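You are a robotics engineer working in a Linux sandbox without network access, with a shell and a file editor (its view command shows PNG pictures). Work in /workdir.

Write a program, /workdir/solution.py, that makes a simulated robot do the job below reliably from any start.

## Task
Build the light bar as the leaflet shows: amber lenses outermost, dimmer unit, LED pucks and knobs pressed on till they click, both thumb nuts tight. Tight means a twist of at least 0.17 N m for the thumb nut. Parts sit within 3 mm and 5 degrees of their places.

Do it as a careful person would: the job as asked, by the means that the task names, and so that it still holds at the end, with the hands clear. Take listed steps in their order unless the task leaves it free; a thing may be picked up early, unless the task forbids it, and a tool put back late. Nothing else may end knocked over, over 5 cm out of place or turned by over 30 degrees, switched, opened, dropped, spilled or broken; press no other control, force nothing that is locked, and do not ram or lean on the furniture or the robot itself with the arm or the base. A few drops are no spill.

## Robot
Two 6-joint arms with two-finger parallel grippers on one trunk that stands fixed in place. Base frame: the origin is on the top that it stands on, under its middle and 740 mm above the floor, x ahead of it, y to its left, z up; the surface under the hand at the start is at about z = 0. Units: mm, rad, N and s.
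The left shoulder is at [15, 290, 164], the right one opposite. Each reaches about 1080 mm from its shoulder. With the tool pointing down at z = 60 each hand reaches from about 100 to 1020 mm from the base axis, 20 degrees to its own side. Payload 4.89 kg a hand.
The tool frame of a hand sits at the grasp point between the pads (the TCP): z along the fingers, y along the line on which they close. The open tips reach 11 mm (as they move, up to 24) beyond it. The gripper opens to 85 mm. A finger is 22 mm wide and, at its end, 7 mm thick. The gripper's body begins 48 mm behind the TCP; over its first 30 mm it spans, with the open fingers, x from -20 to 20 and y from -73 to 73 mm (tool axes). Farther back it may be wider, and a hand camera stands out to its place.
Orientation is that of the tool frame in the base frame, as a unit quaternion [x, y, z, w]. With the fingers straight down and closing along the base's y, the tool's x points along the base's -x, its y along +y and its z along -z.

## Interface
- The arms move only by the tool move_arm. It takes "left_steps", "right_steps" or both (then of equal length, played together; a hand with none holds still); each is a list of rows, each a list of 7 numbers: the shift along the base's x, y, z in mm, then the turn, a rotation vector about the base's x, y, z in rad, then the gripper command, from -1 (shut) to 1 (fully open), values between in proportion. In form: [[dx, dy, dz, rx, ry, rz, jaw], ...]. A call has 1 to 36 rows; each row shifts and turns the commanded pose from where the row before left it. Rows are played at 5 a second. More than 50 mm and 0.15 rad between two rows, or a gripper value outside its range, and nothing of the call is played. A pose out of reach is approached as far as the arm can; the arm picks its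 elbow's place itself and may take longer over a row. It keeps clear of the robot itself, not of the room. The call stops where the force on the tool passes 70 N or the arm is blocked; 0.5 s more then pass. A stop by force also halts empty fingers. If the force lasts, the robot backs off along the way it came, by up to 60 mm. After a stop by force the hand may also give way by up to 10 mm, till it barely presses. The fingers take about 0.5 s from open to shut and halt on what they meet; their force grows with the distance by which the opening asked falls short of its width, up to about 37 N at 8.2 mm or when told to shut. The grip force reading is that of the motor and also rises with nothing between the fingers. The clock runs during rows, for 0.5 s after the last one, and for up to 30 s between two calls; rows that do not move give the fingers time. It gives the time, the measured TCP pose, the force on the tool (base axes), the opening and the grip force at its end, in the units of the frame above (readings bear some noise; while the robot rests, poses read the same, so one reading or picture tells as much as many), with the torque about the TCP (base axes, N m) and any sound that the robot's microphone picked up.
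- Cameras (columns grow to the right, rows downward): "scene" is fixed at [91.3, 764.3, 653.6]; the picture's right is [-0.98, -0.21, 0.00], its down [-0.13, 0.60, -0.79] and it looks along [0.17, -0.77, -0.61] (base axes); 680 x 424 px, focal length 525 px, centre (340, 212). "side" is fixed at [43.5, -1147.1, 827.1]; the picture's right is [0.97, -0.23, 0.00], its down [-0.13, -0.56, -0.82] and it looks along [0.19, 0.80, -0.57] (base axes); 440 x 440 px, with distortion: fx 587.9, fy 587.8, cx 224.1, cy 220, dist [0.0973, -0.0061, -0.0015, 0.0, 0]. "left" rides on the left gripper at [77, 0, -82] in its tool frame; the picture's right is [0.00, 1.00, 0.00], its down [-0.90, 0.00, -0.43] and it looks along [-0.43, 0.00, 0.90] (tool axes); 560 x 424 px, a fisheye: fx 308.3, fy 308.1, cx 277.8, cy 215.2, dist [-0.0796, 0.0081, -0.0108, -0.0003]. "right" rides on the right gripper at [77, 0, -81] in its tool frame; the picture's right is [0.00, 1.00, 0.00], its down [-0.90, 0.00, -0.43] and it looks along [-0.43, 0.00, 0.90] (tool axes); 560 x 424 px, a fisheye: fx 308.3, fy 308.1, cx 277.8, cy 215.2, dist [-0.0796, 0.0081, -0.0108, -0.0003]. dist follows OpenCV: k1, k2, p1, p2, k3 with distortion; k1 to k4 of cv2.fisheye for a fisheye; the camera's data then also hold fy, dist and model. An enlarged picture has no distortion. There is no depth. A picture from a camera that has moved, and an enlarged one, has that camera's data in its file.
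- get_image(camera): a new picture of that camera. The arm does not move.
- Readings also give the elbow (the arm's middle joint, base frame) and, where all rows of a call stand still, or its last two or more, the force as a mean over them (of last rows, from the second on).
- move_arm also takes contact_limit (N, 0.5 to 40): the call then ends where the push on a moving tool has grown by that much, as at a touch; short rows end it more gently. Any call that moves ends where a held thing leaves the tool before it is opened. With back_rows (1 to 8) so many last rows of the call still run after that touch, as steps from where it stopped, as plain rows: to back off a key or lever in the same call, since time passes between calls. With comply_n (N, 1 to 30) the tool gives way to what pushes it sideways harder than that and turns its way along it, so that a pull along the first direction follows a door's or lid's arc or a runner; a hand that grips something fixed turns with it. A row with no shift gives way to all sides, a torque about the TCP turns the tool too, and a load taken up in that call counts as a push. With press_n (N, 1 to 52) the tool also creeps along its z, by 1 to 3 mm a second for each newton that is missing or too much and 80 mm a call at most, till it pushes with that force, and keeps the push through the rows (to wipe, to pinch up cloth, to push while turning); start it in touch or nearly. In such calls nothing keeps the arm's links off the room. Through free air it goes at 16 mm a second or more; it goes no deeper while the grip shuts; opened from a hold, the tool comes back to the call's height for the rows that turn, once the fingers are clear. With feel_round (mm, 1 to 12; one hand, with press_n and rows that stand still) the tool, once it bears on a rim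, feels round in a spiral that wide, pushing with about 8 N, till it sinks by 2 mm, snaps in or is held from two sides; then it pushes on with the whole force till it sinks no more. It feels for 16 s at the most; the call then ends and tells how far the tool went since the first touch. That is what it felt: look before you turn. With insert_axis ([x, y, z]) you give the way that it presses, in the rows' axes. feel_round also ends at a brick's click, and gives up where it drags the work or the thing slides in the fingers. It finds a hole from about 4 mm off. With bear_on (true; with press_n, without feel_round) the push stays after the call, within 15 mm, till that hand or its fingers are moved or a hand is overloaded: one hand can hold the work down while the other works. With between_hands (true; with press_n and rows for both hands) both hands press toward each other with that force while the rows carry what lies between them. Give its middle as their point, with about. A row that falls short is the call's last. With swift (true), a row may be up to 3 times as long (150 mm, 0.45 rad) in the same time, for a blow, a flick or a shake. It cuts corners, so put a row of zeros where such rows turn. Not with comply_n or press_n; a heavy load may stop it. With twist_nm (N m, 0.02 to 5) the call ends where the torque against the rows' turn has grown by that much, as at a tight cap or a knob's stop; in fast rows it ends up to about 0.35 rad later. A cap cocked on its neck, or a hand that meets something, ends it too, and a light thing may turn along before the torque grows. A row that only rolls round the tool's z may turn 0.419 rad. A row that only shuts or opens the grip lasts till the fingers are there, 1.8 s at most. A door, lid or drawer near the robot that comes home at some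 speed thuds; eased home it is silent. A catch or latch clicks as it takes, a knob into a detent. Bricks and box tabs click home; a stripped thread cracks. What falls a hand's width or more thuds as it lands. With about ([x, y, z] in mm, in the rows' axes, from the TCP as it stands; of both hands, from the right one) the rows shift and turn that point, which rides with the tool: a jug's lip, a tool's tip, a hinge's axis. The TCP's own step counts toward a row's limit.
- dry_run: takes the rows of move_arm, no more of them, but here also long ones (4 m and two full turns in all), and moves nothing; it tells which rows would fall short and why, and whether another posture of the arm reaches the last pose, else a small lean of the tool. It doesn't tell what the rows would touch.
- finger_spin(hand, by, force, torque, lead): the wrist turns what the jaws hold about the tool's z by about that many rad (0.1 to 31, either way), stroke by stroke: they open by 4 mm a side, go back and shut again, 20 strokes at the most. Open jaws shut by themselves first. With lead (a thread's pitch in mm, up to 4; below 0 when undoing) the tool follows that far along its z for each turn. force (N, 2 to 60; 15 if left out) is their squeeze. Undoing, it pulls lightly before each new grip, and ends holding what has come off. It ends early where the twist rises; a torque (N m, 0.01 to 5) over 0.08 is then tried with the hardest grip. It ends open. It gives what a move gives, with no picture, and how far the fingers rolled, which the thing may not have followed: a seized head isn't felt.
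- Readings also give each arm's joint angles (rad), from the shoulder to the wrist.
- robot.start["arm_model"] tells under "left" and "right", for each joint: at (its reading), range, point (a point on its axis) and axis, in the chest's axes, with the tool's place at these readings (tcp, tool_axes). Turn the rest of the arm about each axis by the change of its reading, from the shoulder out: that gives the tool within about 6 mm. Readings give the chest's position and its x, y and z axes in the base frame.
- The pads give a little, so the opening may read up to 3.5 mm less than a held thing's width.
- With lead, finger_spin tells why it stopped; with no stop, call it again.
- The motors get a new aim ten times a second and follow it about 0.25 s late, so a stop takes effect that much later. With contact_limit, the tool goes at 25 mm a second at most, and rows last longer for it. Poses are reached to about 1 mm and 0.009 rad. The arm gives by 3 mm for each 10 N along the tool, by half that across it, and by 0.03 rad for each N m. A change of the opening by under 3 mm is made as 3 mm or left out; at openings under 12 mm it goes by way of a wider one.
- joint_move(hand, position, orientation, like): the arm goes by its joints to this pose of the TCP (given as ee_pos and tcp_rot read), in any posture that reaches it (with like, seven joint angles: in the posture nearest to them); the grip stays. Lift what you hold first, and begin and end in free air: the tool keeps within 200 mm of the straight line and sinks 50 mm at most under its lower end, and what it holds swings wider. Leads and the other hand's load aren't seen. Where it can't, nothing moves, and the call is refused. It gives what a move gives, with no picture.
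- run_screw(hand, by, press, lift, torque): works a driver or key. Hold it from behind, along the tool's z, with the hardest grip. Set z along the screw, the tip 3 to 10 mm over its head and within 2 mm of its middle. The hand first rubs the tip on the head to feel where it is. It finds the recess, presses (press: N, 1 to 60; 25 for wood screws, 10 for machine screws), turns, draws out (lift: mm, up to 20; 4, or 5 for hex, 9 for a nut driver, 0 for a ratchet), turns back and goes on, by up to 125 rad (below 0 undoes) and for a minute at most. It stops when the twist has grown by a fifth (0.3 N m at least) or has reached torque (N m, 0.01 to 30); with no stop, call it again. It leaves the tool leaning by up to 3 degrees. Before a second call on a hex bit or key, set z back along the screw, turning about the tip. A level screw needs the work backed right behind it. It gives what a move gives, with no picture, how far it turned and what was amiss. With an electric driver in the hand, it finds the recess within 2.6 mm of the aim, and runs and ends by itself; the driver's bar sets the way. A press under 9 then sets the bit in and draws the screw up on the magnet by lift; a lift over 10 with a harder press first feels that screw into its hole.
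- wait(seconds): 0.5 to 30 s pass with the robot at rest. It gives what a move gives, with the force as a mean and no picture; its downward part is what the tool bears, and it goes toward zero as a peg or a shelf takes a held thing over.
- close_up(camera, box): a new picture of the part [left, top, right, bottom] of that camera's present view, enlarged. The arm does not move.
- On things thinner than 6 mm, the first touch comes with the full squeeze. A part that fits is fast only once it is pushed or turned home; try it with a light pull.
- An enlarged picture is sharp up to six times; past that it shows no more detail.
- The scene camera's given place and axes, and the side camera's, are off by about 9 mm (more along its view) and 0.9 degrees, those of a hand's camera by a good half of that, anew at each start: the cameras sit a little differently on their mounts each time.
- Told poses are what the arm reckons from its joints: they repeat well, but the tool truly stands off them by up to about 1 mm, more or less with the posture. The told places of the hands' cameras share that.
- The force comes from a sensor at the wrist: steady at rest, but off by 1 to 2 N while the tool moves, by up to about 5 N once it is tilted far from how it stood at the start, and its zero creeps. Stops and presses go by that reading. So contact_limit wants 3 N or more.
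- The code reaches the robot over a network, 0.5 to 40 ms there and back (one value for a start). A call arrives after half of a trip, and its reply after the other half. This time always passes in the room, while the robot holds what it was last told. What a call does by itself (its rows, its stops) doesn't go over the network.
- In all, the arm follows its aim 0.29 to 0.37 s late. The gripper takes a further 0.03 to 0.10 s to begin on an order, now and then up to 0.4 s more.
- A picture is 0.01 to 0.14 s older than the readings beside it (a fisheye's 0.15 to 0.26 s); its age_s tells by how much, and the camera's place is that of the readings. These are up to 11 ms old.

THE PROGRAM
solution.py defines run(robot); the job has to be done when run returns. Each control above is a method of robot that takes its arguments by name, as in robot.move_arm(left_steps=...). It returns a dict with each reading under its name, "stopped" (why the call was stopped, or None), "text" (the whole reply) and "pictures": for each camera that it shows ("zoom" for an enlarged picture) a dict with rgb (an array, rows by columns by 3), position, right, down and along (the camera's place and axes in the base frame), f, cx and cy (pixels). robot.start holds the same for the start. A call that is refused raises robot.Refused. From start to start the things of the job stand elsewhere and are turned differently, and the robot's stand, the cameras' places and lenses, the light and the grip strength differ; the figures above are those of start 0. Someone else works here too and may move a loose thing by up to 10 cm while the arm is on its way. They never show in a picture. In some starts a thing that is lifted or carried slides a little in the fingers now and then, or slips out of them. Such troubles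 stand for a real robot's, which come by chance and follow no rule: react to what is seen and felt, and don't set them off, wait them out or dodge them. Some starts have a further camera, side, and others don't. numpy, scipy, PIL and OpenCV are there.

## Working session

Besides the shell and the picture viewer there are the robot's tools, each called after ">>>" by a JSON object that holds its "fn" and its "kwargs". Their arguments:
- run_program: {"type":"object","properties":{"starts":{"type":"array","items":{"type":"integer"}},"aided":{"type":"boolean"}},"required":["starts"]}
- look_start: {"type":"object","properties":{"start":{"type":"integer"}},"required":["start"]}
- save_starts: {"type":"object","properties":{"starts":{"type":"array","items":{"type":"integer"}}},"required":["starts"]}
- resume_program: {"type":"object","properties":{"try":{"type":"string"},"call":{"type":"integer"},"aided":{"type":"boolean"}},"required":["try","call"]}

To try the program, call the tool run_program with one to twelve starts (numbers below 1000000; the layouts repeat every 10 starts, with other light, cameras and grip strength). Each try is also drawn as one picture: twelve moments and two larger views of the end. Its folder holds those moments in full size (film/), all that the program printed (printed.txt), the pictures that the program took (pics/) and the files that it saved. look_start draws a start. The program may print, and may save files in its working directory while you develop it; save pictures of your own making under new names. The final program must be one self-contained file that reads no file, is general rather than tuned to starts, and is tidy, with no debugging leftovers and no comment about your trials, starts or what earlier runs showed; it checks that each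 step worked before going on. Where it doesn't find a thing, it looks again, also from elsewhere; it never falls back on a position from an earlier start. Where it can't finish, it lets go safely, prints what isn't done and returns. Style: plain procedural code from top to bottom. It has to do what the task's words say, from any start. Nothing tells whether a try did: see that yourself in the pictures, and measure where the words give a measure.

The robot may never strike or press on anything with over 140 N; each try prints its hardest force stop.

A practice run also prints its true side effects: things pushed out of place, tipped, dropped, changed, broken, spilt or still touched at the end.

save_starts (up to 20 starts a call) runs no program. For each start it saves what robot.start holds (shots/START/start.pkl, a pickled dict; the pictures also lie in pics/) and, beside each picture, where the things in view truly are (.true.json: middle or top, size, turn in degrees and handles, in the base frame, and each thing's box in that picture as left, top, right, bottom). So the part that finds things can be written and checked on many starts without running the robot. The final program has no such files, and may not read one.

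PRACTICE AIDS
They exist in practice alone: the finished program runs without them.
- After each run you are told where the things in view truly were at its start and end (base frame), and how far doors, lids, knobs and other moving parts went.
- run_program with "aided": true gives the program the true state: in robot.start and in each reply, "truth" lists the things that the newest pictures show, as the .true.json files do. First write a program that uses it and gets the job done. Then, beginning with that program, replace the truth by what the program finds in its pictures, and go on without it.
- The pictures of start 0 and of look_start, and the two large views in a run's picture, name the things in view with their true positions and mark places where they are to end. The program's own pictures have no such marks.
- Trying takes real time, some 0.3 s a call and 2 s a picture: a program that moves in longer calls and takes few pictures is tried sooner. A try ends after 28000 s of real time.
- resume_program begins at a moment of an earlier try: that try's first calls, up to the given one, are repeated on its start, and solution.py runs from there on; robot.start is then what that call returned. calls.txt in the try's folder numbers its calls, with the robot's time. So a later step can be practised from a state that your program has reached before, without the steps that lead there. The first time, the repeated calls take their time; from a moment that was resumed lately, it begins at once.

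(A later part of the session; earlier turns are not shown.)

```bash
cd /workdir && cat p2_vision.py
```

```text
# ---------------------------------------------------------------- measuring in a picture
# A spread tells how far a pose may be off: along, then about, three axes.

STANDING = np.array([10, 10, 0.7, 0.004, 0.004, 0.1])
UNSURE = np.array([10, 10, 10, 0.02, 0.02, 0.1])
ASKEW = np.array([3, 3, 3, 0.1, 0.1, 0.1])
ANYHOW = np.array([4, 4, 4, 0.2, 0.2, 0.2])
LOOSE_FIT = np.array([1, 1, 0.01, 0.001, 0.001, 0.001])
GRIPPED = np.array([3, 1, 3, 0.005, 0.1, 0.005])


def project(view, points):
    local = (points - view.camera[:3, 3]) @ view.camera[:3, :3]
    return local[:, :2] / np.maximum(local[:, 2:], 1) * view.f + view.centre


def in_picture(view, points):
    pixels = project(view, points)
    return ((pixels > 5) & (pixels < np.array(view.image.shape[1::-1]) - 6)).all(axis=1)


def pixels_per_mm(view, point):
    return view.f / norm(point - view.camera[:3, 3])


def sample(image, pixels):
    pixels = pixels.astype(np.float32)
    return cv2.remap(image, pixels[..., 0], pixels[..., 1], cv2.INTER_CUBIC,
                     borderMode=cv2.BORDER_REPLICATE)


def unhidden(view, points, solids, margin=0.8):
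    rays = view.camera[:3, 3] - points
    lengths = norm(rays, axis=1, keepdims=True)
    steps = np.minimum(np.arange(2.5, lengths.max(initial=5), 3)[:, None, None], lengths - 30) / lengths
    gaps = gap((points + steps * rays).reshape(-1, 3), solids)
    return gaps.reshape(len(steps), len(points)).min(axis=0) > margin


def shown_edges(view, one):
    """The edges that a thing turns toward the camera: point, outward, tangent, shade."""
    model = SHAPES[one.kind]
    edges = model.edges
    rays = apply(inv(one.pose), view.camera[:3, 3])[:2] - edges[:, :2]
    facing = (rays * edges[:, 3:5]).sum(axis=1) / (norm(rays, axis=1) + 1e-6)
    edges = edges[(facing >= edges[:, 10]) & (facing <= edges[:, 11])]
    turn = one.pose[:3, :3].T
    edges = np.c_[apply(one.pose, edges[:, :3]), edges[:, 3:6] @ turn, edges[:, 6:9] @ turn, edges[:, 9]]
    return edges[unhidden(view, edges[:, :3], [(one.pose @ pose, size) for pose, size in model.body], -0.1)]


def visible_edges(view, group, others):
    """The edges of a group of things that nothing hides in the view."""
    rows = []
    for one in group:
        edges = shown_edges(view, one)
        edges = edges[in_picture(view, edges[:, :3])]
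        rows.append(edges[unhidden(view, edges[:, :3], view.gripper + solids_of(without(group + others, one)))])
    return np.vstack(rows)


def match_edges(view, edges, shift, reach):
    """Looks across each edge, by up to reach pixels, for the step in colour that makes it."""
    pixels, outer, ahead = (project(view, apply(shift, edges[:, :3] + 0.01 * offset))
                            for offset in (0, edges[:, 3:6], edges[:, 6:9]))
    along = (ahead - pixels) / norm(ahead - pixels, axis=1, keepdims=True)
    across = along[:, ::-1] * (1, -1)
    across *= np.where((across * (outer - pixels)).sum(axis=1, keepdims=True) < 0, -1, 1)
    offsets = np.arange(-reach - 1, reach + 1.01, 0.5)
    line = pixels[:, None] + across[:, None] * offsets[:, None]
    profile = np.mean([sample(view.image, line + k * along[:, None]) for k in (-2, -1, 0, 1, 2)], axis=0)
    step = profile[:, 2:] - profile[:, :-2]
    strength = np.where(edges[:, 9:] * step.sum(axis=2) >= 0, norm(step, axis=2), 0)
    before, here, after = strength[:, :-2], strength[:, 1:-1], strength[:, 2:]
    offsets = offsets[2:-2]
    peaks = (here > before) & (here >= after) & (here > view.noise)
    score = peaks * np.sqrt(here) * np.exp(-(offsets / reach) ** 2)
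    rows = np.flatnonzero(peaks.any(axis=1))
    best = score[rows].argmax(axis=1)
    a, b, c = before[rows, best], here[rows, best], after[rows, best]
    offset = offsets[best] + 0.25 * (a - c) / (a - 2 * b + c)
    return Record(points=edges[rows, :3], across=across[rows],
                  pixels=pixels[rows] + across[rows] * offset[:, None])


def misfit(view, match, shift):
    pixels = project(view, apply(shift, match.points))
    return ((pixels - match.pixels) * match.across).sum(axis=1)


def softened(errors):
    """Errors scaled so that stray ones count for little."""
    return np.sign(errors) * np.sqrt(np.log1p(errors ** 2))


def nudge(axes, amounts):
    """The shift of the whole space that moves a frame by amounts along and about its own axes."""
    return axes @ frame(amounts[:3], amounts[3:]) @ inv(axes)


def fit(view, group, others, axes, spread, slack):
    """Shifts a group of things as one, from up to slack mm off, onto its edges in the view.

    The support is the share of its edges that are found there, the score their
    number less the number of those that are not.
    """
    edges = visible_edges(view, group, others)
    if len(edges) < 16:
        return Record(shift=np.eye(4), pose=group[0].pose, support=0.0, score=0)
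    if SHAPES[group[0].kind].is_round:
        spread = spread * (1, 1, 1, 1, 1, 0)
    scale = pixels_per_mm(view, edges[:, :3].mean(axis=0))
    finest = max(2.0, 0.4 * scale)
    amounts = np.zeros(6)
    for reach in np.geomspace(max(slack * scale, finest), finest, 4):
        match = match_edges(view, edges, nudge(axes, amounts * spread), reach)
        amounts = least_squares(
            lambda x: np.r_[softened(misfit(view, match, nudge(axes, x * spread)) * 5 / reach), x],
            amounts, method="lm", max_nfev=80).x
    shift = nudge(axes, amounts * spread)
    found = (np.abs(misfit(view, match, shift)) < 0.45 * finest).sum()
    return Record(shift=shift, pose=shift @ group[0].pose, support=found / len(edges), score=2 * found - len(edges))


def edge_field(view, plane, cell, span):
    """The view laid flat on a plane, as the doubled direction of its edges in each cell."""
    ticks = np.arange(-span, span + 1) * cell
    points = apply(plane, np.stack(np.meshgrid(ticks, ticks, [0]), -1).reshape(-1, 3))
    smooth = cv2.GaussianBlur(view.image, (0, 0), 0.3 * cell * pixels_per_mm(view, plane[:3, 3]))
    flat = sample(smooth, project(view, points).reshape(len(ticks), len(ticks), 2))
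    gx, gy = (cv2.Sobel(cv2.GaussianBlur(flat, (0, 0), 0.8), -1, 1 - k, k) / 8 for k in (0, 1))
    field = np.dstack([(gx * gx - gy * gy).sum(axis=2), (2 * gx * gy).sum(axis=2)])
    field /= (gx * gx + gy * gy).sum(axis=2, keepdims=True) + view.noise ** 2
    return field * in_picture(view, points).reshape(len(ticks), len(ticks), 1)


def candidates(view, one, reach, swing, count):
    """Likely level shifts of a thing, within reach and swing, by the run of its edges; and their grain."""
    model = SHAPES[one.kind]
    plane = frame((*middle_of(one)[:2], apply(one.pose, [(0, 0, 0), model.face * UP])[:, 2].max()))
    edges = shown_edges(view, one)
    edges = edges[np.abs(edges[:, 2] - plane[2, 3]) < max(4.5, 500 / reach)]
    eye = view.camera[:3, 3] - plane[:3, 3]
    rays = np.array([edges[:, :3], edges[:, :3] + 0.01 * edges[:, 6:9]]) - view.camera[:3, 3]
    points, ahead = eye - rays * eye[2] / rays[..., 2:]
    directions = np.arctan2((ahead - points)[:, 1], (ahead - points)[:, 0]) + np.pi / 2
    radius = norm(points, axis=1).max(initial=1)
    cell = max(0.4, reach / 220, radius / 80, 0.9 / pixels_per_mm(view, plane[:3, 3]))
    span, rim = int(reach / cell), int(radius / cell) + 2
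    field = edge_field(view, plane, cell, span + rim)
    turns = int(0 if model.is_round and abs(one.pose[2, 2]) > 0.99 else swing * radius / (2.5 * cell))
    best = np.zeros((2 * span + 1, 2 * span + 1), np.float32)
    best_yaw = np.zeros_like(best)
    for yaw in np.arange(-turns, turns + 1) * swing / max(turns, 1):
        template = np.zeros((2 * rim + 1, 2 * rim + 1, 2), np.float32)
        columns, rows = np.rint(apply(upright((0, 0, 0), yaw), points)[:, :2] / cell + rim).astype(int).T
        doubled = 2 * (directions + yaw)
        np.add.at(template, (rows, columns), np.c_[np.cos(doubled), np.sin(doubled)] / max(len(edges), 1))
        score = cv2.matchTemplate(field, template, cv2.TM_CCORR)
        best_yaw[score > best] = yaw
        best = np.maximum(best, score)
    shifts = []
    while len(shifts) < count and best.max() > 0.15:
        row, column = np.unravel_index(best.argmax(), best.shape)
        place = ((column - span) * cell, (row - span) * cell, 0)
        shifts.append(plane @ upright(place, best_yaw[row, column]) @ inv(plane))
        cv2.circle(best, (int(column), int(row)), int(6 / cell), 0, -1)
    return shifts, cell


def tinted(colours, tint):
    shares = (colours[..., ::2] + 1) / (colours[..., 1:2] + 1)
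    return ((shares > tint[0]) & (shares < tint[1])).all(axis=-1)


def has_tint(view, one):
    points, middle = shown_edges(view, one)[:, :3], middle_of(one)
    points = np.vstack([middle + share * (points - middle) for share in (0.6, 0.85)])
    points = points[in_picture(view, points) & unhidden(view, points, view.gripper)]
    return len(points) > 0 and tinted(sample(view.image, project(view, points)[None]), SHAPES[one.kind].tint).mean() > 0.3


def best_first(results):
    return sorted(results, key=lambda result: -result.score)


def locate(view, group, others, reach, swing, spread=STANDING, count=2, axes=None):
    """Where the view shows a group of things, sought by the first of them; the best fit first."""
    lead = group[0]
    axes = solids_of([lead])[0][0] if axes is None else axes
    twins = [middle_of(one) for one in others if one.kind == lead.kind]
    shifts, cell = candidates(view, lead, reach, swing, count + len(twins))
    shifts = [shift for shift in shifts if all(norm(apply(shift, middle_of(lead)) - twin) > 10 for twin in twins)]
    found = []
    for shift in shifts[:count]:
        moved = shifted(group, shift)
        if SHAPES[lead.kind].radius > 100 or has_tint(view, moved[0]):
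            found.append(fit(view, moved, others, shift @ axes, spread, 3 * cell + 0.4 * spread[2]))
    return best_first([result for result in found if result.support > 0.6])


def attitudes(kind):
    """Ways in which a part may have come to rest."""
    tips = [(0, 0, 0), (0, 90, 0), (90, 0, 0)]
    if SHAPES[kind].is_round:
        tips = [(0, tilt, 0) for tilt in (0, 180, 90, 30, 150)]
    return [upright((0, 0, 0), yaw * DEGREE) @ frame(turn=np.array(tip) * DEGREE) for tip in tips
            for yaw in range(0, 1 if tip[1] in (0, 180) and SHAPES[kind].is_round else 360, 30)]


def identify(view, kind, place, others, reach):
    """Fits a part that rests in any way within reach of a place; the best fit first."""
    found = []
    for attitude in attitudes(kind):
        guess = thing(kind, attitude)
        found += locate(view, shifted([guess], frame(place - base_of(guess))), others, reach, 0.27, ANYHOW, 1)
    return best_first(found)


def patches(views, tint, known):
    """Flat solids round the areas of the table that have a tint and that no known solid explains."""
    cell = 2.0
    xs, ys = np.arange(-40, 640, cell), np.arange(-720, 720, cell)
    points = np.stack(np.meshgrid(xs, ys, [TRAY_RIM]), -1).reshape(-1, 3)
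    marked = np.zeros((len(ys), len(xs)), np.uint8)
    for view in views:
        mask = tinted(view.image, tint).astype(np.uint8)
        for pose, (a, b, half_height) in known + view.gripper[-6:]:
            corners = project(view, points_on([(pose, (a + 3, (b or a) + 3, half_height + 1))]))
            cv2.fillConvexPoly(mask, cv2.convexHull(corners.astype(np.int32)), 0)
        pixels = project(view, points).astype(np.float32).reshape(*marked.shape, 2)
        marked |= cv2.remap(mask, pixels, None, cv2.INTER_NEAREST)
    marked = cv2.morphologyEx(marked, cv2.MORPH_OPEN, np.ones((3, 3), np.uint8))
    found = []
    for outline in cv2.findContours(marked, cv2.RETR_EXTERNAL, cv2.CHAIN_APPROX_SIMPLE)[0]:
        middle, sides, angle = cv2.minAreaRect(outline)
        yaw = wrapped(angle * DEGREE, np.pi / 2)
        a, b = np.array(sides if abs(np.sin(angle * DEGREE - yaw)) < 0.5 else sides[::-1]) * cell / 2
        place = (*(np.array(middle) * cell + (xs[0], ys[0])), TRAY_RIM / 2)
        found.append((upright(place, yaw), (a, b, TRAY_RIM / 2)))
    return found


def walls_of(trays):
    walls = []
    for pose, (a, b, height) in trays:
        for sign in (1, -1):
            walls += [(pose @ frame((sign * (a - 4), 0, 0)), (4, b, height)),
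                      (pose @ frame((0, sign * (b - 4), 0)), (a, 4, height))]
    return walls



def backdrop_of(grey_patches):
    """Solids for the leaflet, which leans back from the front of its patch, and for the wall behind it."""
    for pose, (a, b, height) in grey_patches:
        if pose[0, 3] > 430 and b > 100:
            foot = pose @ frame((-a, 0, -height), (0, 35 * DEGREE, 0))
            return [(foot @ frame((100, 0, 160)), (100, min(b, 225), 160)), block(100, 900, 0, 330, foot[0, 3] + 290)]
    return []
```

```bash
cd /workdir && cat p3_motion.py
```

```text
# ---------------------------------------------------------------- moving

def note(job, reply):
    job.reply = reply
    job.clicked |= "snap" in reply["text"] or "click" in reply["text"]


def tool_pose(job, hand):
    return frame(job.reply[f"{hand}_ee_pos"], Rotation.from_quat(job.reply[f"{hand}_tcp_rot"]).as_rotvec())


def opening(job, hand):
    return job.reply[f"{hand}_gripper_width"]


def is_at(job, hand, goal, tolerance):
    return norm(change_between(tool_pose(job, hand), goal) * (1, 1, 1, 80, 80, 80)) < tolerance


def rows_through(job, hand, poses, step, turn_step):
    start = job.aim[hand] if is_at(job, hand, job.aim[hand], 2) else tool_pose(job, hand)
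    rows = []
    for pose in poses:
        change = change_between(start, pose)
        count = int(max(norm(change[:3]) / step, norm(change[3:]) / turn_step)) + 1
        rows += [(change / count).tolist() + [job.jaw[hand]]] * count
        start = pose
    return rows


def play(job, hand, rows, **options):
    """Plays rows; True if nothing stopped them."""
    for first in range(0, len(rows), 36):
        note(job, job.robot.move_arm(**{f"{hand}_steps": rows[first:first + 36]}, **options))
        if job.reply["stopped"]:
            return False
    return True


def move(job, hand, poses, step=30.0, **options):
    """Moves through poses. The joints go in small steps, so the aim is averaged with the reading."""
    done = play(job, hand, rows_through(job, hand, poses, step, 0.12), **options)
    error = 0.3 * change_between(poses[-1], tool_pose(job, hand))
    job.aim[hand] = frame(turn=error[3:]) @ poses[-1]
    job.aim[hand][:3, 3] = poses[-1][:3, 3] + error[:3]
    return done


def stand_still(job, hand, count, **options):
    return play(job, hand, [[0.0] * 6 + [job.jaw[hand]]] * count, **options)


def set_jaw(job, hand, width):
    """Sets the opening for the moves to come."""
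    job.jaw[hand] = float(np.clip(2 * width / OPEN - 1, -1, 1))


def open_to(job, hand, width):
    set_jaw(job, hand, width)
    stand_still(job, hand, 3)
    return opening(job, hand)


def bearing(job, hand, pose):
    """The direction from the arm's foot to a pose."""
    x, y = pose[:2, 3] - job.foot[hand]
    return np.arctan2(y, x)


def arc_to(job, hand, goal):
    """Poses on the way round the arm's foot, with the wrist turning inside its range."""
    ends = (tool_pose(job, hand), goal)
    polar = np.array([(norm(end[:2, 3] - job.foot[hand]), bearing(job, hand, end), end[2, 3],
                       wrapped(yaw_of(end) - bearing(job, hand, end))) for end in ends])
    swing = polar[1, 1] + polar[1, 3] - polar[0, 1] - polar[0, 3]
    lean = turn_of(upright((0, 0, 0), -swing) @ goal @ inv(ends[0]))
    poses = []
    for share in np.linspace(0, 1, 7)[1:-1]:
        radius, angle, z, _ = polar[0] + share * (polar[1] - polar[0])
        pose = upright((0, 0, 0), share * swing) @ frame(turn=share * lean) @ ends[0]
        pose[:3, 3] = np.array([*job.foot[hand], z]) + radius * heading(angle)
        while gap(points_on(gripper_solids(pose, OPEN)), job.backdrop).min() < 10:
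            pose = raised(pose, 20)
        poses.append(pose)
    return poses + [goal]


def travel(job, hand, goal):
    return move(job, hand, arc_to(job, hand, goal)) and is_at(job, hand, goal, 5)


def can_reach(job, hand, above, goal):
    """Whether the arm gets to a goal by way of a pose above it, with more to spare while empty."""
    inward = heading(bearing(job, hand, goal)) * (-2 if job.held else -8)
    poses = arc_to(job, hand, above) + [goal, frame(inward) @ goal, frame(inward) @ above]
    reply = job.robot.dry_run(**{f"{hand}_steps": rows_through(job, hand, poses, 1000, 3)})
    return "would fall short" not in reply["text"]


def held_things(job):
    if not job.held:
        return []
    return [thing(job.held.kind, tool_pose(job, job.held.hand) @ job.held.grip)]


def still_holds(job):
    """Whether the part is still between the fingers; forgets it if not."""
    if job.held and opening(job, job.held.hand) < 0.5 * job.held.width:
        job.held = None
    return job.held is not None


def rise(job, hand):
    """Lifts the fingertips, and what they hold, above everything on the table."""
    tool = tool_pose(job, hand)
    lowest = tool[2, 3] - 28
    if job.held and job.held.hand == hand:
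        lowest = base_of(held_things(job)[0])[2]
    if lowest < CARRY_HEIGHT - 3:
        move(job, hand, [raised(tool, by) for by in (2, 6, 14, max(CARRY_HEIGHT - lowest, 14))], 20)


def side_of(hand):
    return 1 if hand == "left" else -1


def park(job, hand):
    goal = pointing_down((340, 400 * side_of(hand), 340), 0, 10 * DEGREE)
    if not is_at(job, hand, goal, 10):
        rise(job, hand)
        travel(job, hand, goal)


def make_room(job, hand):
    """Readies a hand for travel, with the other one out of its way."""
    rise(job, hand)
    park(job, HANDS[hand == "left"])


def nearest_first(point):
    return sorted(HANDS, key=lambda hand: -side_of(hand) * point[1])


def obstacles(job):
    return POST + job.backdrop + walls_of(job.trays) + solids_of(job.bar + job.loose)


def forearm_height(job, hand, tool):
    """The height of the forearm's end, which dips as the tool points away from the arm's foot."""
    wrist = tool @ frame((0, 0, -242))
    skew = np.arcsin(min(133 / norm(wrist[:2, 3] - job.foot[hand]), 1))
    outward = heading(bearing(job, hand, wrist) + side_of(hand) * skew)
    return wrist[2, 3] - 100 * np.sin(np.arctan2(outward @ tool[:3, 2], -tool[2, 2]))


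def roomiest(job, hand, options, point):
    """Of options, each a tool pose, an opening and a cost, the best reachable one for work at a point."""
    solids = [solid for solid in obstacles(job) if 1.5 < gap(point[None], [solid])[0] < 300]
    ranked = []
    for option in options:
        twist = abs(wrapped(yaw_of(option.tool) - bearing(job, hand, option.tool) + 0.25 * side_of(hand)))
        if twist < 2.6 and forearm_height(job, hand, option.tool) > 128:
            room = gap(points_on(gripper_solids(option.tool, option.width)), solids).min()
            if room > 1.5:
                ranked.append(Record(**vars(option), hand=hand, rank=option.cost + twist + 0.5 * max(0, 8 - room)))
    for option in sorted(ranked, key=lambda option: option.rank)[:12]:
        if can_reach(job, hand, raised(option.tool, CARRY_HEIGHT - point[2]), option.tool):
            return option
    return None


# ---------------------------------------------------------------- looking

def camera_pose(picture):
    axes = np.c_[picture["right"], picture["down"], picture["along"]]
    return frame(picture["position"], Rotation.from_matrix(axes).as_rotvec())


def take_view(job, hand, point, radius):
    """An enlarged picture of what lies within radius of a point."""
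    note(job, job.robot.wait(seconds=0.5))
    optics = job.robot.start["pictures"][hand]
    tool = tool_pose(job, hand)
    x, y, z = apply(inv(tool @ job.camera_in_tool[hand] @ job.mount[hand]), point)
    off_axis = np.arctan2(np.hypot(x, y), z)
    bent = off_axis * (1 + optics["dist"][0] * off_axis ** 2)
    middle = np.array([x, y]) / max(np.hypot(x, y), 1e-6) * bent * optics["f"]
    half = np.clip(optics["f"] * np.arctan(radius / norm((x, y, z))), 47, 170)
    size = np.array(optics["rgb"].shape[1::-1])
    middle = np.clip(middle + (optics["cx"], optics["cy"]), half, size - half)
    box = [int(value) for value in (*(middle - half), *(middle + half))]
    picture = job.robot.close_up(camera=hand, box=box)["pictures"]["zoom"]
    image = cv2.GaussianBlur(picture["rgb"].astype(np.float32), (0, 0), 0.8)
    return Record(image=image, camera=camera_pose(picture) @ job.mount[hand], f=picture["f"],
                  centre=np.array([picture["cx"], picture["cy"]]) - 0.5,
                  noise=1 + 2 * np.median(norm(np.diff(image, axis=1), axis=2)),
                  gripper=gripper_solids(tool, opening(job, hand)))


def view_from(job, hand, point, yaw, lean, distance, radius):
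    """Aims the hand's camera at a point and takes a view."""
    camera = pointing_down((0, 0, 0), yaw, lean) @ job.camera_in_tool[hand]
    travel(job, hand, pointing_down(point - distance * camera[:3, 2] - camera[:3, 3], yaw, lean))
    return take_view(job, hand, point, radius)


def overview(job, hand, x, y):
    """A wide view of the table round a spot."""
    make_room(job, hand)
    if not job.held:
        set_jaw(job, hand, OPEN)
    travel(job, hand, pointing_down((x + 70, y, 350), 0, 10 * DEGREE))
    return take_view(job, hand, (x, y, 0), 240)


def look_down_on(job, point, radius):
    """A view of a point from above, by whichever hand gets there; None if neither does."""
    options = [Record(tool=pointing_down(point + back * heading(yaw) + 1.7 * radius * UP, yaw), width=OPEN, cost=back / 50)
               for yaw in YAWS[::2] for back in (20, 60, 100)]
    for hand in nearest_first(point):
        make_room(job, hand)
        set_jaw(job, hand, OPEN)
        best = roomiest(job, hand, options, point)
        if best and travel(job, hand, best.tool):
            return take_view(job, hand, point, radius)
    return None


def find_bar(job, hands):
    """Seeks the bar, as far as it is built, in wide views; True if it is found."""
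    lead = next((one for one in job.bar if one.kind == "cover"), job.bar[0])
    for x, y in ((290, 60), (290, 230), (290, -230), (400, 0)):
        for hand in hands:
            view = overview(job, hand, x, y * side_of(hand))
            guess = upright((x, y * side_of(hand), 0), yaw_of(lead.pose)) @ inv(job.bar[0].pose)
            group = shifted([lead] + without(job.bar, lead), guess)
            for result in locate(view, group, held_things(job), 260, np.pi / 2, UNSURE):
                pose = upright((*result.pose[:2, 3], lead.pose[2, 3]), yaw_of(result.pose))
                job.bar = shifted(job.bar, pose @ inv(lead.pose))
                return True
    return False


def calibrate(job, hand):
    """Finds how the camera sits on its mount, from views of the heat sink from several sides."""
    make_room(job, hand)
    sink = job.bar[0]
    sightings = []
    for twist, lean in ((0, 35), (70, 0), (0, 0), (-70, 0), (-70, 30)):
        yaw = bearing(job, hand, sink.pose) - twist * DEGREE * side_of(hand)
        view = view_from(job, hand, apply(sink.pose, (0, 0, PLATE)), yaw, lean * DEGREE, 250, 120)
        for result in locate(view, [sink], [], 30, 0.06, UNSURE)[:1]:
            sightings.append((view.camera, inv(view.camera) @ result.pose))

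    def poses(x):
        return sink.pose @ upright(x[:3], x[3] / 100), frame(x[4:7], x[7:] / 100)

    def errors(x):
        pose, mount = poses(x)
        return np.ravel([change_between(pose, camera @ mount @ seen) / np.repeat((0.4, 0.003), 3)
                         for camera, seen in sightings])

    if len(sightings) < 4:
        return False
    spread = (10, 10, 0.5, 10, 6, 6, 6, 0.6, 0.6, 0.6)
    x = least_squares(lambda x: np.r_[errors(x), x / spread], np.zeros(10), loss="soft_l1").x
    if np.median(np.abs(errors(x))) > 2:
        return False
    pose, mount = poses(x)
    job.bar = shifted(job.bar, raised(pose, -pose[2, 3]) @ inv(sink.pose))
    job.mount[hand] = job.mount[hand] @ mount
    return True


def floor_at(job, place):
    in_tray = gap(np.array([[*place[:2], TRAY_FLOOR]]), job.trays)[0] < 0
    return TRAY_FLOOR if in_tray else 0.0


def loose_part(job, kind, pose):
    """A part at a measured pose, set on the floor if it is about there. A sleeve is the same either way up."""
    if kind == "spacer sleeve" and pose[2, 2] < -0.5:
        pose = pose @ frame(SHAPES[kind].face * UP, (np.pi, 0, 0))
    base = base_of(thing(kind, pose))
    height = base[2] - floor_at(job, base)
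    return thing(kind, raised(pose, -height if height < 3.5 else 0))


def is_missing(job, kind):
    return sum(part.kind == kind for part in job.loose) < sum(step.kind == kind for step in job.steps)


def seek(job, kind, views):
    """Looks closely where a fallen part may lie: at patches of its tint, then along the bar; True if it is found."""
    model = SHAPES[kind]
    known = job.bar + job.loose
    solids = POST + job.backdrop + solids_of(known)
    spots = sorted(patches(views, model.tint, solids), key=lambda patch: -min(patch[1][:2]))
    places = [(pose[:2, 3], [floor_at(job, pose[:3, 3])])
              for pose, (a, b, _) in spots if min(a, b) > 3 and max(a, b) < model.radius + 60][:8]
    places += [(apply(job.bar[0].pose, (x, 0, 0))[:2], [0, PLATE, PLATE + 40]) for x in (28, -28, 84, -84, 140, -140)]
    bulky = [solid for solid in solids if solid[1][0] > 5 and kind != "cover"]
    for place, levels in places:
        view = look_down_on(job, np.array([*place, np.mean(levels)]), model.radius + 55)
        found = [identify(view, kind, np.array([*place, level]), known, 45) for level in levels if view]
        for result in best_first(sum(found, [])):
            part = loose_part(job, kind, result.pose)
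            if result.support > 0.68 and gap(middle_of(part)[None], bulky)[0] > 1:
                job.loose.insert(0, part)
                return True
    return False


def survey(job):
    """Lists the trays and the loose parts anew, from wide views of the bench that differ each time."""
    dx, dy, _ = 50 * min(job.surveys, 1) * heading(2.4 * job.surveys)
    job.surveys += 1
    spots = [(hand, 300 + dx, (y + dy) * side_of(hand)) for hand in HANDS for y in (400, 130)]
    views = [overview(job, *spot) for spot in spots]
    job.trays = [(pose, size) for pose, size in patches(views, BLUE, []) if min(size[:2]) > 100]
    kinds = list(dict.fromkeys(step.kind for step in job.steps))
    found = []
    for view, (_, x, y) in zip(views, spots):
        for kind in kinds:
            guess = thing(kind, upright((x, y, 0 if kind == "cover" else TRAY_FLOOR), np.pi / 2))
            results = locate(view, [guess], job.bar, 240, np.pi / 2, count=10 if SHAPES[kind].is_round else 2)
            found += [(result.score, kind, result.pose) for result in results]
    job.loose = []
    for _, kind, pose in sorted(found, key=lambda entry: -entry[0]):
        place = np.array([*pose[:2, 3], floor_at(job, pose[:3, 3])])
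        taken = job.backdrop + solids_of(job.bar + job.loose + [one for one in job.not_there if one.kind == kind])
        if is_missing(job, kind) and gap(place[None] + 5 * UP, taken)[0] > 5:
            job.loose.append(thing(kind, upright(place, yaw_of(pose))))
    job.backdrop = job.backdrop or backdrop_of(patches(views, GREY, solids_of(job.bar + job.loose)))
    for kind in kinds:
        while is_missing(job, kind):
            if not seek(job, kind, views):
                break


def look_at_bar(job, hand, point):
    """Measures anew where the bar stands; gives the view, or None if the bar isn't there."""
    view = take_view(job, hand, point, 85)
    bar = shifted(job.bar, frame((0, 0, -job.bar[0].pose[2, 3])))
    others = job.loose + held_things(job)
    for slack in (2.5, 6):
        result = fit(view, bar, others, upright(point), STANDING, slack)
        place = apply(result.shift, point)
        if result.support > 0.52 and abs(place[2] - point[2]) < 3:
            job.bar = shifted(bar, upright(place, yaw_of(result.shift)) @ frame(-point))
            return view
    return None


def look_at_part(job, hand, part):
    """Measures anew where and which way up a part lies; gives it so, or None if it isn't there."""
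    model = SHAPES[part.kind]
    view = take_view(job, hand, middle_of(part), min(max(model.radius, model.face / 2) + 22, 110))
    others = job.bar + job.loose
    found = locate(view, [part], others, 8, 0.1) if stands(part) else []
    found = found or locate(view, [part], others, 8, 0.1, ANYHOW)
    rivals = [result for result in identify(view, part.kind, base_of(part), others, 12)
              if not found or result.score > found[0].score + 4 and result.pose[:3, 2] @ part.pose[:3, 2] < 0.98]
    return loose_part(job, part.kind, (rivals + found)[0].pose) if rivals or found else None


def look_at_held(job):
    """Measures anew how the part sits in the fingers; False if it isn't seen there."""
    held = job.held
    model = SHAPES[held.kind]
    if held.kind == "cover":
        middle, radius = apply(tool_pose(job, held.hand), (60, 0, -5)), 80
    else:
        middle = apply(held_things(job)[0].pose, (0, 0, model.face / 2))
        radius = np.hypot(model.radius, model.face / 2) + 8
    view = take_view(job, held.hand, middle, radius)
    tool, part = tool_pose(job, held.hand), held_things(job)[0]
    pads = tool @ frame((tip_reach(held.width) - 7) * UP)
    best = fit(view, [part], job.bar, pads, GRIPPED, 1.5)
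    if best.support < 0.8:
        for tilt in np.array([0, -12, 12, -24, 24]) * DEGREE:
            turned = shifted([part], nudge(pads, np.array([0, 0, 0, 0, tilt, 0])))
            for result in locate(view, turned, job.bar, 10, 0, GRIPPED, 1, pads):
                if result.score > best.score + 8:
                    best = result
    if best.support > 0.6:
        held.grip = inv(tool) @ best.pose
    return best.support > 0.6
```

```bash
cd /workdir && cat p4_task.py
```

```text
# ---------------------------------------------------------------- planning

def bearer_of(job, step):
    """The thing on the bar that takes a step's part."""
    place = apply(job.bar[0].pose, (step.x, 0, step.z))
    return min((one for one in job.bar if one.kind == step.on), key=lambda one: norm(one.pose[:3, 3] - place))


def seat_of(job, step):
    seat = job.bar[0].pose @ frame((step.x, 0, step.z))
    if step.on != "heat sink":
        seat[:2, 3] = bearer_of(job, step).pose[:2, 3]
    return seat


def placing_pose(seat, spin, grip):
    return seat @ upright((0, 0, 0), spin) @ inv(grip)


def grip_width(kind, grip):
    return width_of(thing(kind, grip), np.array([0, 1, 0]))


def plan_placing(job, hand, kind, grip, seat):
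    """The turn of a gripped part on a seat that leaves the gripper most room, or None."""
    options = [Record(tool=placing_pose(seat, spin, grip), width=grip_width(kind, grip) + 12, cost=0, spin=spin)
               for spin in (YAWS if SHAPES[kind].is_round else (0, np.pi))]
    best = roomiest(job, hand, options, seat[:3, 3])
    return best and best.spin


def upright_lean(grip):
    """The lean of the tool at which a gripped part is upright; held by its ends, it never is."""
    return np.arctan2(grip[0, 2], -grip[2, 2]) if abs(grip[1, 2]) < 0.7 else np.pi / 2


def resting_lean(grip):
    """The lean at which to set a gripped part down: upright if the tool can, else lying, else head down."""
    leans = wrapped(upright_lean(grip) + np.array([0, 90, -90, 180]) * DEGREE)
    return next(lean for lean in leans if -42 * DEGREE < lean < 66 * DEGREE)


def resting_tilt(grip):
    return tilt_of(pointing_down((0, 0, 0), 0, resting_lean(grip)) @ grip)


def suits(kind, grip):
    """Whether a part can be fitted as it is held. A nut has to sit on the axis about which the wrist turns."""
    if fingertip_height(inv(grip), grip_width(kind, grip)) < SHAPES[kind].tips - 2.5:
        return False
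    if kind == "thumb nut":
        return abs(upright_lean(grip)) < 3 * DEGREE and norm(grip[:2, 3]) < 1.8
    return -26 * DEGREE < upright_lean(grip) < 50 * DEGREE


def squared(kind, grip):
    """How a part sits once the pads have turned it square to them."""
    across = grip[1, :3]
    square = across * (1, 1, 0) if SHAPES[kind].is_round and abs(across[2]) < 0.7 else np.round(across)
    return grip @ nudge(SHAPES[kind].solids[0][0], np.r_[0, 0, 0, np.cross(square, across)])


def grasp_yaws(part):
    """The yaws at which the pads meet a part squarely."""
    x, y, z = part.pose[:3, :3].T
    if SHAPES[part.kind].is_round and norm(z[:2]) < np.sin(8 * DEGREE):
        return YAWS
    lines = (np.cross(UP, z), z) if SHAPES[part.kind].is_round else (y,) if part.kind == "cover" else (x, y)
    return [np.arctan2(-line[0], line[1]) + turn for line in lines if abs(line[2]) < 0.35 for turn in (0, np.pi)]


def grasp_pose(part, yaw, lean, lift, aside):
    """The tool pose that sets the lowest corner of the fingertips at the part's gripping height.

    On a fallen part they also stay short of the side on which it is to be set down.
    """
    middle, across = middle_of(part), heading(yaw + np.pi / 2)
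    place = middle + aside * heading(yaw)
    place += across * (extent(part, across) - width_of(part, across) / 2 - across @ middle)
    place[2] = part.pose[2, 3] + SHAPES[part.kind].tips
    if not stands(part):
        place[2] = max(middle[2] - max(9, 22 * abs(np.sin(lean))), base_of(part)[2] + 2)
    tips = pointing_down(place + (14 + lift) * UP, yaw, lean) @ frame((14 - 11 * abs(np.sin(lean))) / np.cos(lean) * UP)
    if not stands(part):
        rest = resting_lean(inv(tips) @ part.pose)
        down = tips[:3, :3] @ (-np.sin(rest), 0, np.cos(rest))
        excess = down @ tips[:3, 3] + 11 * abs(np.sin(rest)) + 1.5 - extent(part, down)
        tips[:3, 3] -= max(excess, 0) * down
    return tips @ frame(-tip_reach(width_of(part, across)) * UP)


def grasp_options(job, part, lean):
    """Grasps at a lean. One costs more if it leaves the part unrighted, holds little of it or was blocked before."""
    pose, size = solids_of([part])[0]
    axis = apply(pose, np.linspace(-1, 1, 41)[:, None] * size[2] * UP)
    options = []
    for yaw in grasp_yaws(part):
        width = width_of(part, heading(yaw + np.pi / 2))
        for lift, aside in ((0, 0), (3, 0), (6, 0), (0, 6), (0, -6), (3, 6), (3, -6)):
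            tool = grasp_pose(part, yaw, lean, lift, aside)
            x, _, z = apply(inv(tool), axis).T
            bite = 2 * size[2] * np.mean((np.abs(x) < 11) & (z < tip_reach(width)))
            misses = sum(norm(apply(tool, (0, 20, 0)) - spot) < 12 for spot in job.misses)
            cost = (4 * resting_tilt(inv(tool) @ part.pose) + 0.5 * max(0, 8 - bite) + 3 * misses
                    + abs(lean) + 0.6 * (lift + abs(aside)))
            if bite > 2.5:
                options.append(Record(tool=tool, width=width + 12, cost=cost, yaw=yaw, style=(lean, lift, aside)))
    return options


def plan_grasp(job, part, step):
    """The most upright grasp from which a part can be fitted, else the best one for setting it down, or None."""
    hands, others = nearest_first(middle_of(part)), []
    for hand in hands:
        make_room(job, hand)
        for lean in np.r_[0:61:7.5, -30, -37.5] * DEGREE:
            grasp = roomiest(job, hand, grasp_options(job, part, lean), base_of(part))
            if grasp:
                grip = squared(part.kind, inv(grasp.tool) @ part.pose)
                if suits(part.kind, grip) and plan_placing(job, hand, part.kind, grip, seat_of(job, step)) is not None:
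                    return grasp
                others.append(grasp)
    return min(others, key=lambda grasp: grasp.rank + 2 * hands.index(grasp.hand), default=None)


# ---------------------------------------------------------------- handling a part

def close_on(job, hand, part, goal):
    """Lowers the open fingers round a part and shuts them; True if they hold something of its width."""
    above = raised(goal, tool_pose(job, hand)[2, 3] - goal[2, 3] - 4)
    if not move(job, hand, [above, goal], 2.5, contact_limit=4):
        if not is_at(job, hand, goal, 4):
            job.misses += list(apply(goal, [(0, 20, 0), (0, -20, 0)]))
            return False
        move(job, hand, [raised(tool_pose(job, hand), 2)])
    width = width_of(part, goal[:3, 1])
    if 0.85 * width - 4 < open_to(job, hand, 0) < width + 2:
        return True
    open_to(job, hand, width + 12)
    return False


def pick(job, part, step):
    """Takes a loose part up to the carrying height, or brings the list up to date if it lies otherwise."""
    job.loose = without(job.loose, part)
    grasp = plan_grasp(job, part, step)
    if not grasp:
        return
    hand = grasp.hand
    make_room(job, hand)
    set_jaw(job, hand, grasp.width)
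    clear = extent(part, UP) + 10 - fingertip_height(grasp.tool, grasp.width - 12)
    if not travel(job, hand, raised(grasp.tool, max(CARRY_HEIGHT - base_of(part)[2], clear))):
        return
    move(job, hand, [raised(grasp.tool, clear)], 5, contact_limit=6)
    seen = look_at_part(job, hand, part)
    yaws = [yaw for yaw in grasp_yaws(seen or part) if abs(wrapped(yaw - grasp.yaw)) < 0.2]
    if not seen:
        job.not_there.append(part)
    elif not yaws or seen.pose[:3, 2] @ part.pose[:3, 2] < 0.97:
        job.loose.insert(0, seen)
    elif close_on(job, hand, seen, grasp_pose(seen, yaws[0], *grasp.style)):
        grip = squared(part.kind, inv(tool_pose(job, hand)) @ seen.pose)
        job.held = Record(kind=part.kind, hand=hand, grip=grip, width=opening(job, hand))
    else:
        job.loose.append(seen)
    rise(job, hand)


def let_go(job):
    hand = job.held.hand
    open_to(job, hand, opening(job, hand) + 12)
    job.held = None
    rise(job, hand)


def free_spots(job, room):
    """Places on the bench with about so much room round them, those that both hands reach first."""
    places = np.stack(np.meshgrid(np.arange(230, 440, 15), np.arange(-600, 601, 15), [8]), -1).reshape(-1, 3)
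    places = places[gap(places, obstacles(job)) > 35]
    tall = POST + job.backdrop + solids_of(job.bar + job.loose)
    costs = norm(places[:, :2] - (380, 0), axis=1) + 10 * np.maximum(room - gap(places, tall), 0)
    return [np.array([x, y, floor_at(job, (x, y))]) for x, y, _ in places[np.argsort(costs)]]


def set_down(job):
    """Rests the held part on a free spot, as nearly upright as the grip allows, to be taken anew."""
    held = job.held
    hand = held.hand
    rise(job, hand)
    look_at_held(job)
    lying = resting_tilt(held.grip) > np.pi / 4
    for spot in free_spots(job, 120 if lying else 50)[:240:6]:
        options = []
        for yaw in YAWS:
            tool = pointing_down(spot, yaw, resting_lean(held.grip))
            tool = frame(spot - base_of(thing(held.kind, tool @ held.grip))) @ tool
            outline = apply(tool @ held.grip, SHAPES[held.kind].edges[:, :3]) * (1, 1, 0) + 8 * UP
            if gap(outline, obstacles(job)).min() > 10:
                radial = abs(np.cos(yaw - bearing(job, hand, tool)))
                options.append(Record(tool=tool, width=held.width + 12, cost=3 * lying * radial))
        best = roomiest(job, hand, options, spot)
        if best:
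            if (travel(job, hand, raised(best.tool, CARRY_HEIGHT - spot[2]))
                    and move(job, hand, [raised(best.tool, 8)], 5, contact_limit=6)):
                move(job, hand, [raised(best.tool, -6)], 1.0, contact_limit=4)
                if still_holds(job):
                    job.loose.insert(0, loose_part(job, held.kind, best.tool @ held.grip))
                    let_go(job)
            rise(job, hand)
            return


def hover_by_seat(job, step):
    """Brings the held part next to its seat and measures the seat; gives the part's turn on it."""
    held = job.held
    for _ in range(3):
        seat = seat_of(job, step)
        spin = plan_placing(job, held.hand, step.kind, held.grip, seat)
        if spin is None:
            return None
        above = raised(placing_pose(seat, spin, held.grip), CARRY_HEIGHT - seat[2, 3])
        aside = seat[:3, 1] * np.sign(seat[0, 1]) * 100 if step.kind == "cover" else above[:3, 0] * (-25, -25, 0)
        travel(job, held.hand, frame(aside) @ above)
        if not still_holds(job):
            return None
        view = look_at_bar(job, held.hand, seat[:3, 3])
        if view:
            bearer = bearer_of(job, step)
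            if step.on != "heat sink":
                others = without(job.bar, bearer) + held_things(job)
                result = fit(view, [bearer], others, bearer.pose, LOOSE_FIT, 1.2)
                if result.support > 0.6:
                    bearer.pose[:2, 3] = result.pose[:2, 3]
            return spin
        find_bar(job, [held.hand])
    return None


def lower_onto_seat(job, step):
    """Sets the held part into its seat; True if it went in as deep as it should."""
    held = job.held
    hand = held.hand
    for offset in ((0, 0), (0, 0), (0.9, 0), (-0.9, 0), (0, 0.9), (0, -0.9)):
        spin = hover_by_seat(job, step) if suits(step.kind, held.grip) else None
        if spin is None:
            return False
        seat = seat_of(job, step) @ frame((*offset, 0))
        move(job, hand, [raised(placing_pose(seat, spin, held.grip), CARRY_HEIGHT - seat[2, 3])])
        move(job, hand, [raised(placing_pose(seat, spin, held.grip), step.entry + 8)], 5, contact_limit=6)
        if not (still_holds(job) and look_at_held(job) and suits(step.kind, held.grip)):
            return False
        goal = placing_pose(seat, spin, held.grip)
        move(job, hand, [raised(goal, step.entry + 3)], 3, contact_limit=6)
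        move(job, hand, [raised(goal, -6)], 1.0, contact_limit=10)
        if not still_holds(job):
            return False
        if step.rest - 6 < tool_pose(job, hand)[2, 3] - goal[2, 3] < step.rest:
            return True
        rise(job, hand)
    return False


def tighten(job):
    """Screws the held nut down; True once it takes the torque without turning on."""
    for _ in range(8):
        note(job, job.robot.finger_spin(hand=job.held.hand, by=31, force=20, torque=NUT_TORQUE, lead=1.0))
        if "rose to the torque asked" in job.reply["text"] and job.reply["fingers rolled"] < 0.5:
            return True
    return False


def press_home(job, hand, step):
    """Pushes a part straight down with the fingertips; True once it has clicked."""
    seat = seat_of(job, step)
    width = 14 if step.kind == "dimmer unit" else 0
    top = apply(seat, (0, 0, SHAPES[step.kind].face + 2 + tip_reach(width)))
    options = [Record(tool=pointing_down(top, yaw_of(seat) + turn), width=width, cost=abs(np.sin(turn)))
               for turn in (YAWS if SHAPES[step.kind].is_round else (0, np.pi))]
    for hand in (hand, HANDS[hand == "left"]):
        make_room(job, hand)
        best = roomiest(job, hand, options, seat[:3, 3])
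        if best:
            break
    else:
        return False
    goal = best.tool
    set_jaw(job, hand, width)
    if not travel(job, hand, raised(goal, max(CARRY_HEIGHT + 28 - goal[2, 3], 15))):
        return False
    for force in (34, 48):
        if not job.clicked:
            move(job, hand, [raised(goal, 6)], 5, contact_limit=6)
            move(job, hand, [raised(goal, -5)], 1.0, contact_limit=4)
            stand_still(job, hand, 12, press_n=force)
            move(job, hand, [raised(tool_pose(job, hand), 0.35 * force + 6)], 5)
    rise(job, hand)
    return job.clicked


def inspect(job, hand, step):
    """Looks at a step's seat from the side; gives the part that is seen there, or None, and whether it sits well."""
    tool = tool_pose(job, hand)
    if np.pi - tilt_of(tool) > 10 * DEGREE:
        outward = np.sign(tool[:2, 1] @ (tool[:2, 3] - job.foot[hand]))
        move(job, hand, [tool @ frame((0, 70 * outward, 0))])
    height = step.rest / 2 if step.clicks and not job.clicked else 0
    job.bar.append(thing(step.kind, raised(seat_of(job, step), height)))
    view = look_at_bar(job, hand, apply(job.bar[-1].pose, (0, 0, SHAPES[step.kind].face / 2)))
    part = job.bar.pop()
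    if not view:
        return None, False
    others = job.bar if step.kind != "cover" else []
    result = fit(view, [part], others, part.pose, ASKEW, 2.0)
    if result.support < 0.6 or not has_tint(view, thing(step.kind, result.pose)):
        return None, False
    points = visible_edges(view, [part], others)[:, :3]
    strays = norm(project(view, apply(result.shift, points)) - project(view, points), axis=1)
    return thing(step.kind, result.pose), strays.max() < 2.0 * pixels_per_mm(view, part.pose[:3, 3])


# ---------------------------------------------------------------- the job

def add_to_bar(job, step):
    job.bar.append(thing(step.kind, seat_of(job, step)))
    if step.kind == "dimmer unit":
        job.bar += [thing("peg", job.bar[0].pose @ frame((x, 0, SHAFT_TOP))) for x in SHAFTS]


def install(job, step):
    """Fits one part; True once it is seen in its seat, and has clicked or is tight where it must."""
    for _ in range(12):
        if not still_holds(job):
            if is_missing(job, step.kind):
                survey(job)
            for part in [part for part in job.loose if part.kind == step.kind][:1]:
                pick(job, part, step)
        job.clicked = False
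        if not (still_holds(job) and lower_onto_seat(job, step)):
            if still_holds(job):
                set_down(job)
            continue
        hand = job.held.hand
        tight = step.kind != "thumb nut" or tighten(job)
        let_go(job)
        if not tight:
            return False
        part, sits_well = inspect(job, hand, step)
        if sits_well and (not step.clicks or press_home(job, hand, step)):
            add_to_bar(job, step)
            return True
        if part:
            job.loose.insert(0, part)
    return False


def leaflet_steps():
    """Each part in the leaflet's order: what takes it, its places along the bar, its height,
    how far above that it begins to go in and may come to rest, and whether it clicks."""
    table = [("dimmer unit", "heat sink", (0.0,), PLATE, 5, 4.5, True),
             ("LED puck", "heat sink", RINGS, PLATE, 4, 3.5, True),
             ("reflector cup", "heat sink", RINGS, PLATE, 5, 1.8, False),
             ("amber lens", "reflector cup", RINGS[::3], PLATE + 28.5, 6, 2.5, False),
             ("opal lens", "reflector cup", RINGS[1:3], PLATE + 28.5, 6, 2.5, False),
             ("spacer sleeve", "peg", STUDS, PLATE, 55, 4, False),
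             ("cover", "heat sink", (0.0,), PLATE, 12, 4, False),
             ("thumb nut", "peg", STUDS, PLATE + 46, 9, 8, False),
             ("knob", "peg", SHAFTS, PLATE + 47, 9, 5, True)]
    return [Record(kind=kind, on=on, x=x, z=z, entry=entry, rest=rest, clicks=clicks)
            for kind, on, places, z, entry, rest, clicks in table for x in places]


def new_job(robot):
    start = robot.start
    job = Record(robot=robot, reply=start, steps=leaflet_steps(), loose=[], trays=[], backdrop=[], surveys=0,
                 not_there=[], misses=[], held=None, clicked=False, jaw={}, aim={}, foot={}, mount={}, camera_in_tool={})
    bare_sink = [thing("heat sink", np.eye(4))] + [thing("peg", frame((x, 0, STUD_TOP))) for x in STUDS]
    job.bar = shifted(bare_sink, upright((0, 0, 0), np.pi / 2))
    for hand in HANDS:
        job.jaw[hand] = 1.0
        job.aim[hand] = tool_pose(job, hand)
        job.foot[hand] = np.array(start["arm_model"][hand]["point"][0][:2]) + start["chest position"][:2]
        job.mount[hand] = np.eye(4)
        job.camera_in_tool[hand] = inv(tool_pose(job, hand)) @ camera_pose(start["pictures"][hand])
    return job


def build(job):
    """Works through the leaflet, taking each step off the list when it is done."""
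    for hand in HANDS:
        park(job, hand)
    if not find_bar(job, HANDS):
        print("The heat sink was not found.")
        return
    for hand in HANDS:
        if not (calibrate(job, hand) or find_bar(job, HANDS) and calibrate(job, hand)):
            print(f"The {hand} camera could not be calibrated.")
            return
    survey(job)
    while job.steps and install(job, job.steps[0]):
        job.steps.pop(0)


def run(robot):
    job = new_job(robot)
    try:
        build(job)
    except robot.Refused as refusal:
        print("A call was refused:", refusal)
    if still_holds(job):
        set_down(job)
    for hand in HANDS:
        park(job, hand)
    if job.steps:
        print("Not done:", ", ".join(step.kind for step in job.steps))
    else:
        print("The light bar is built.")
```

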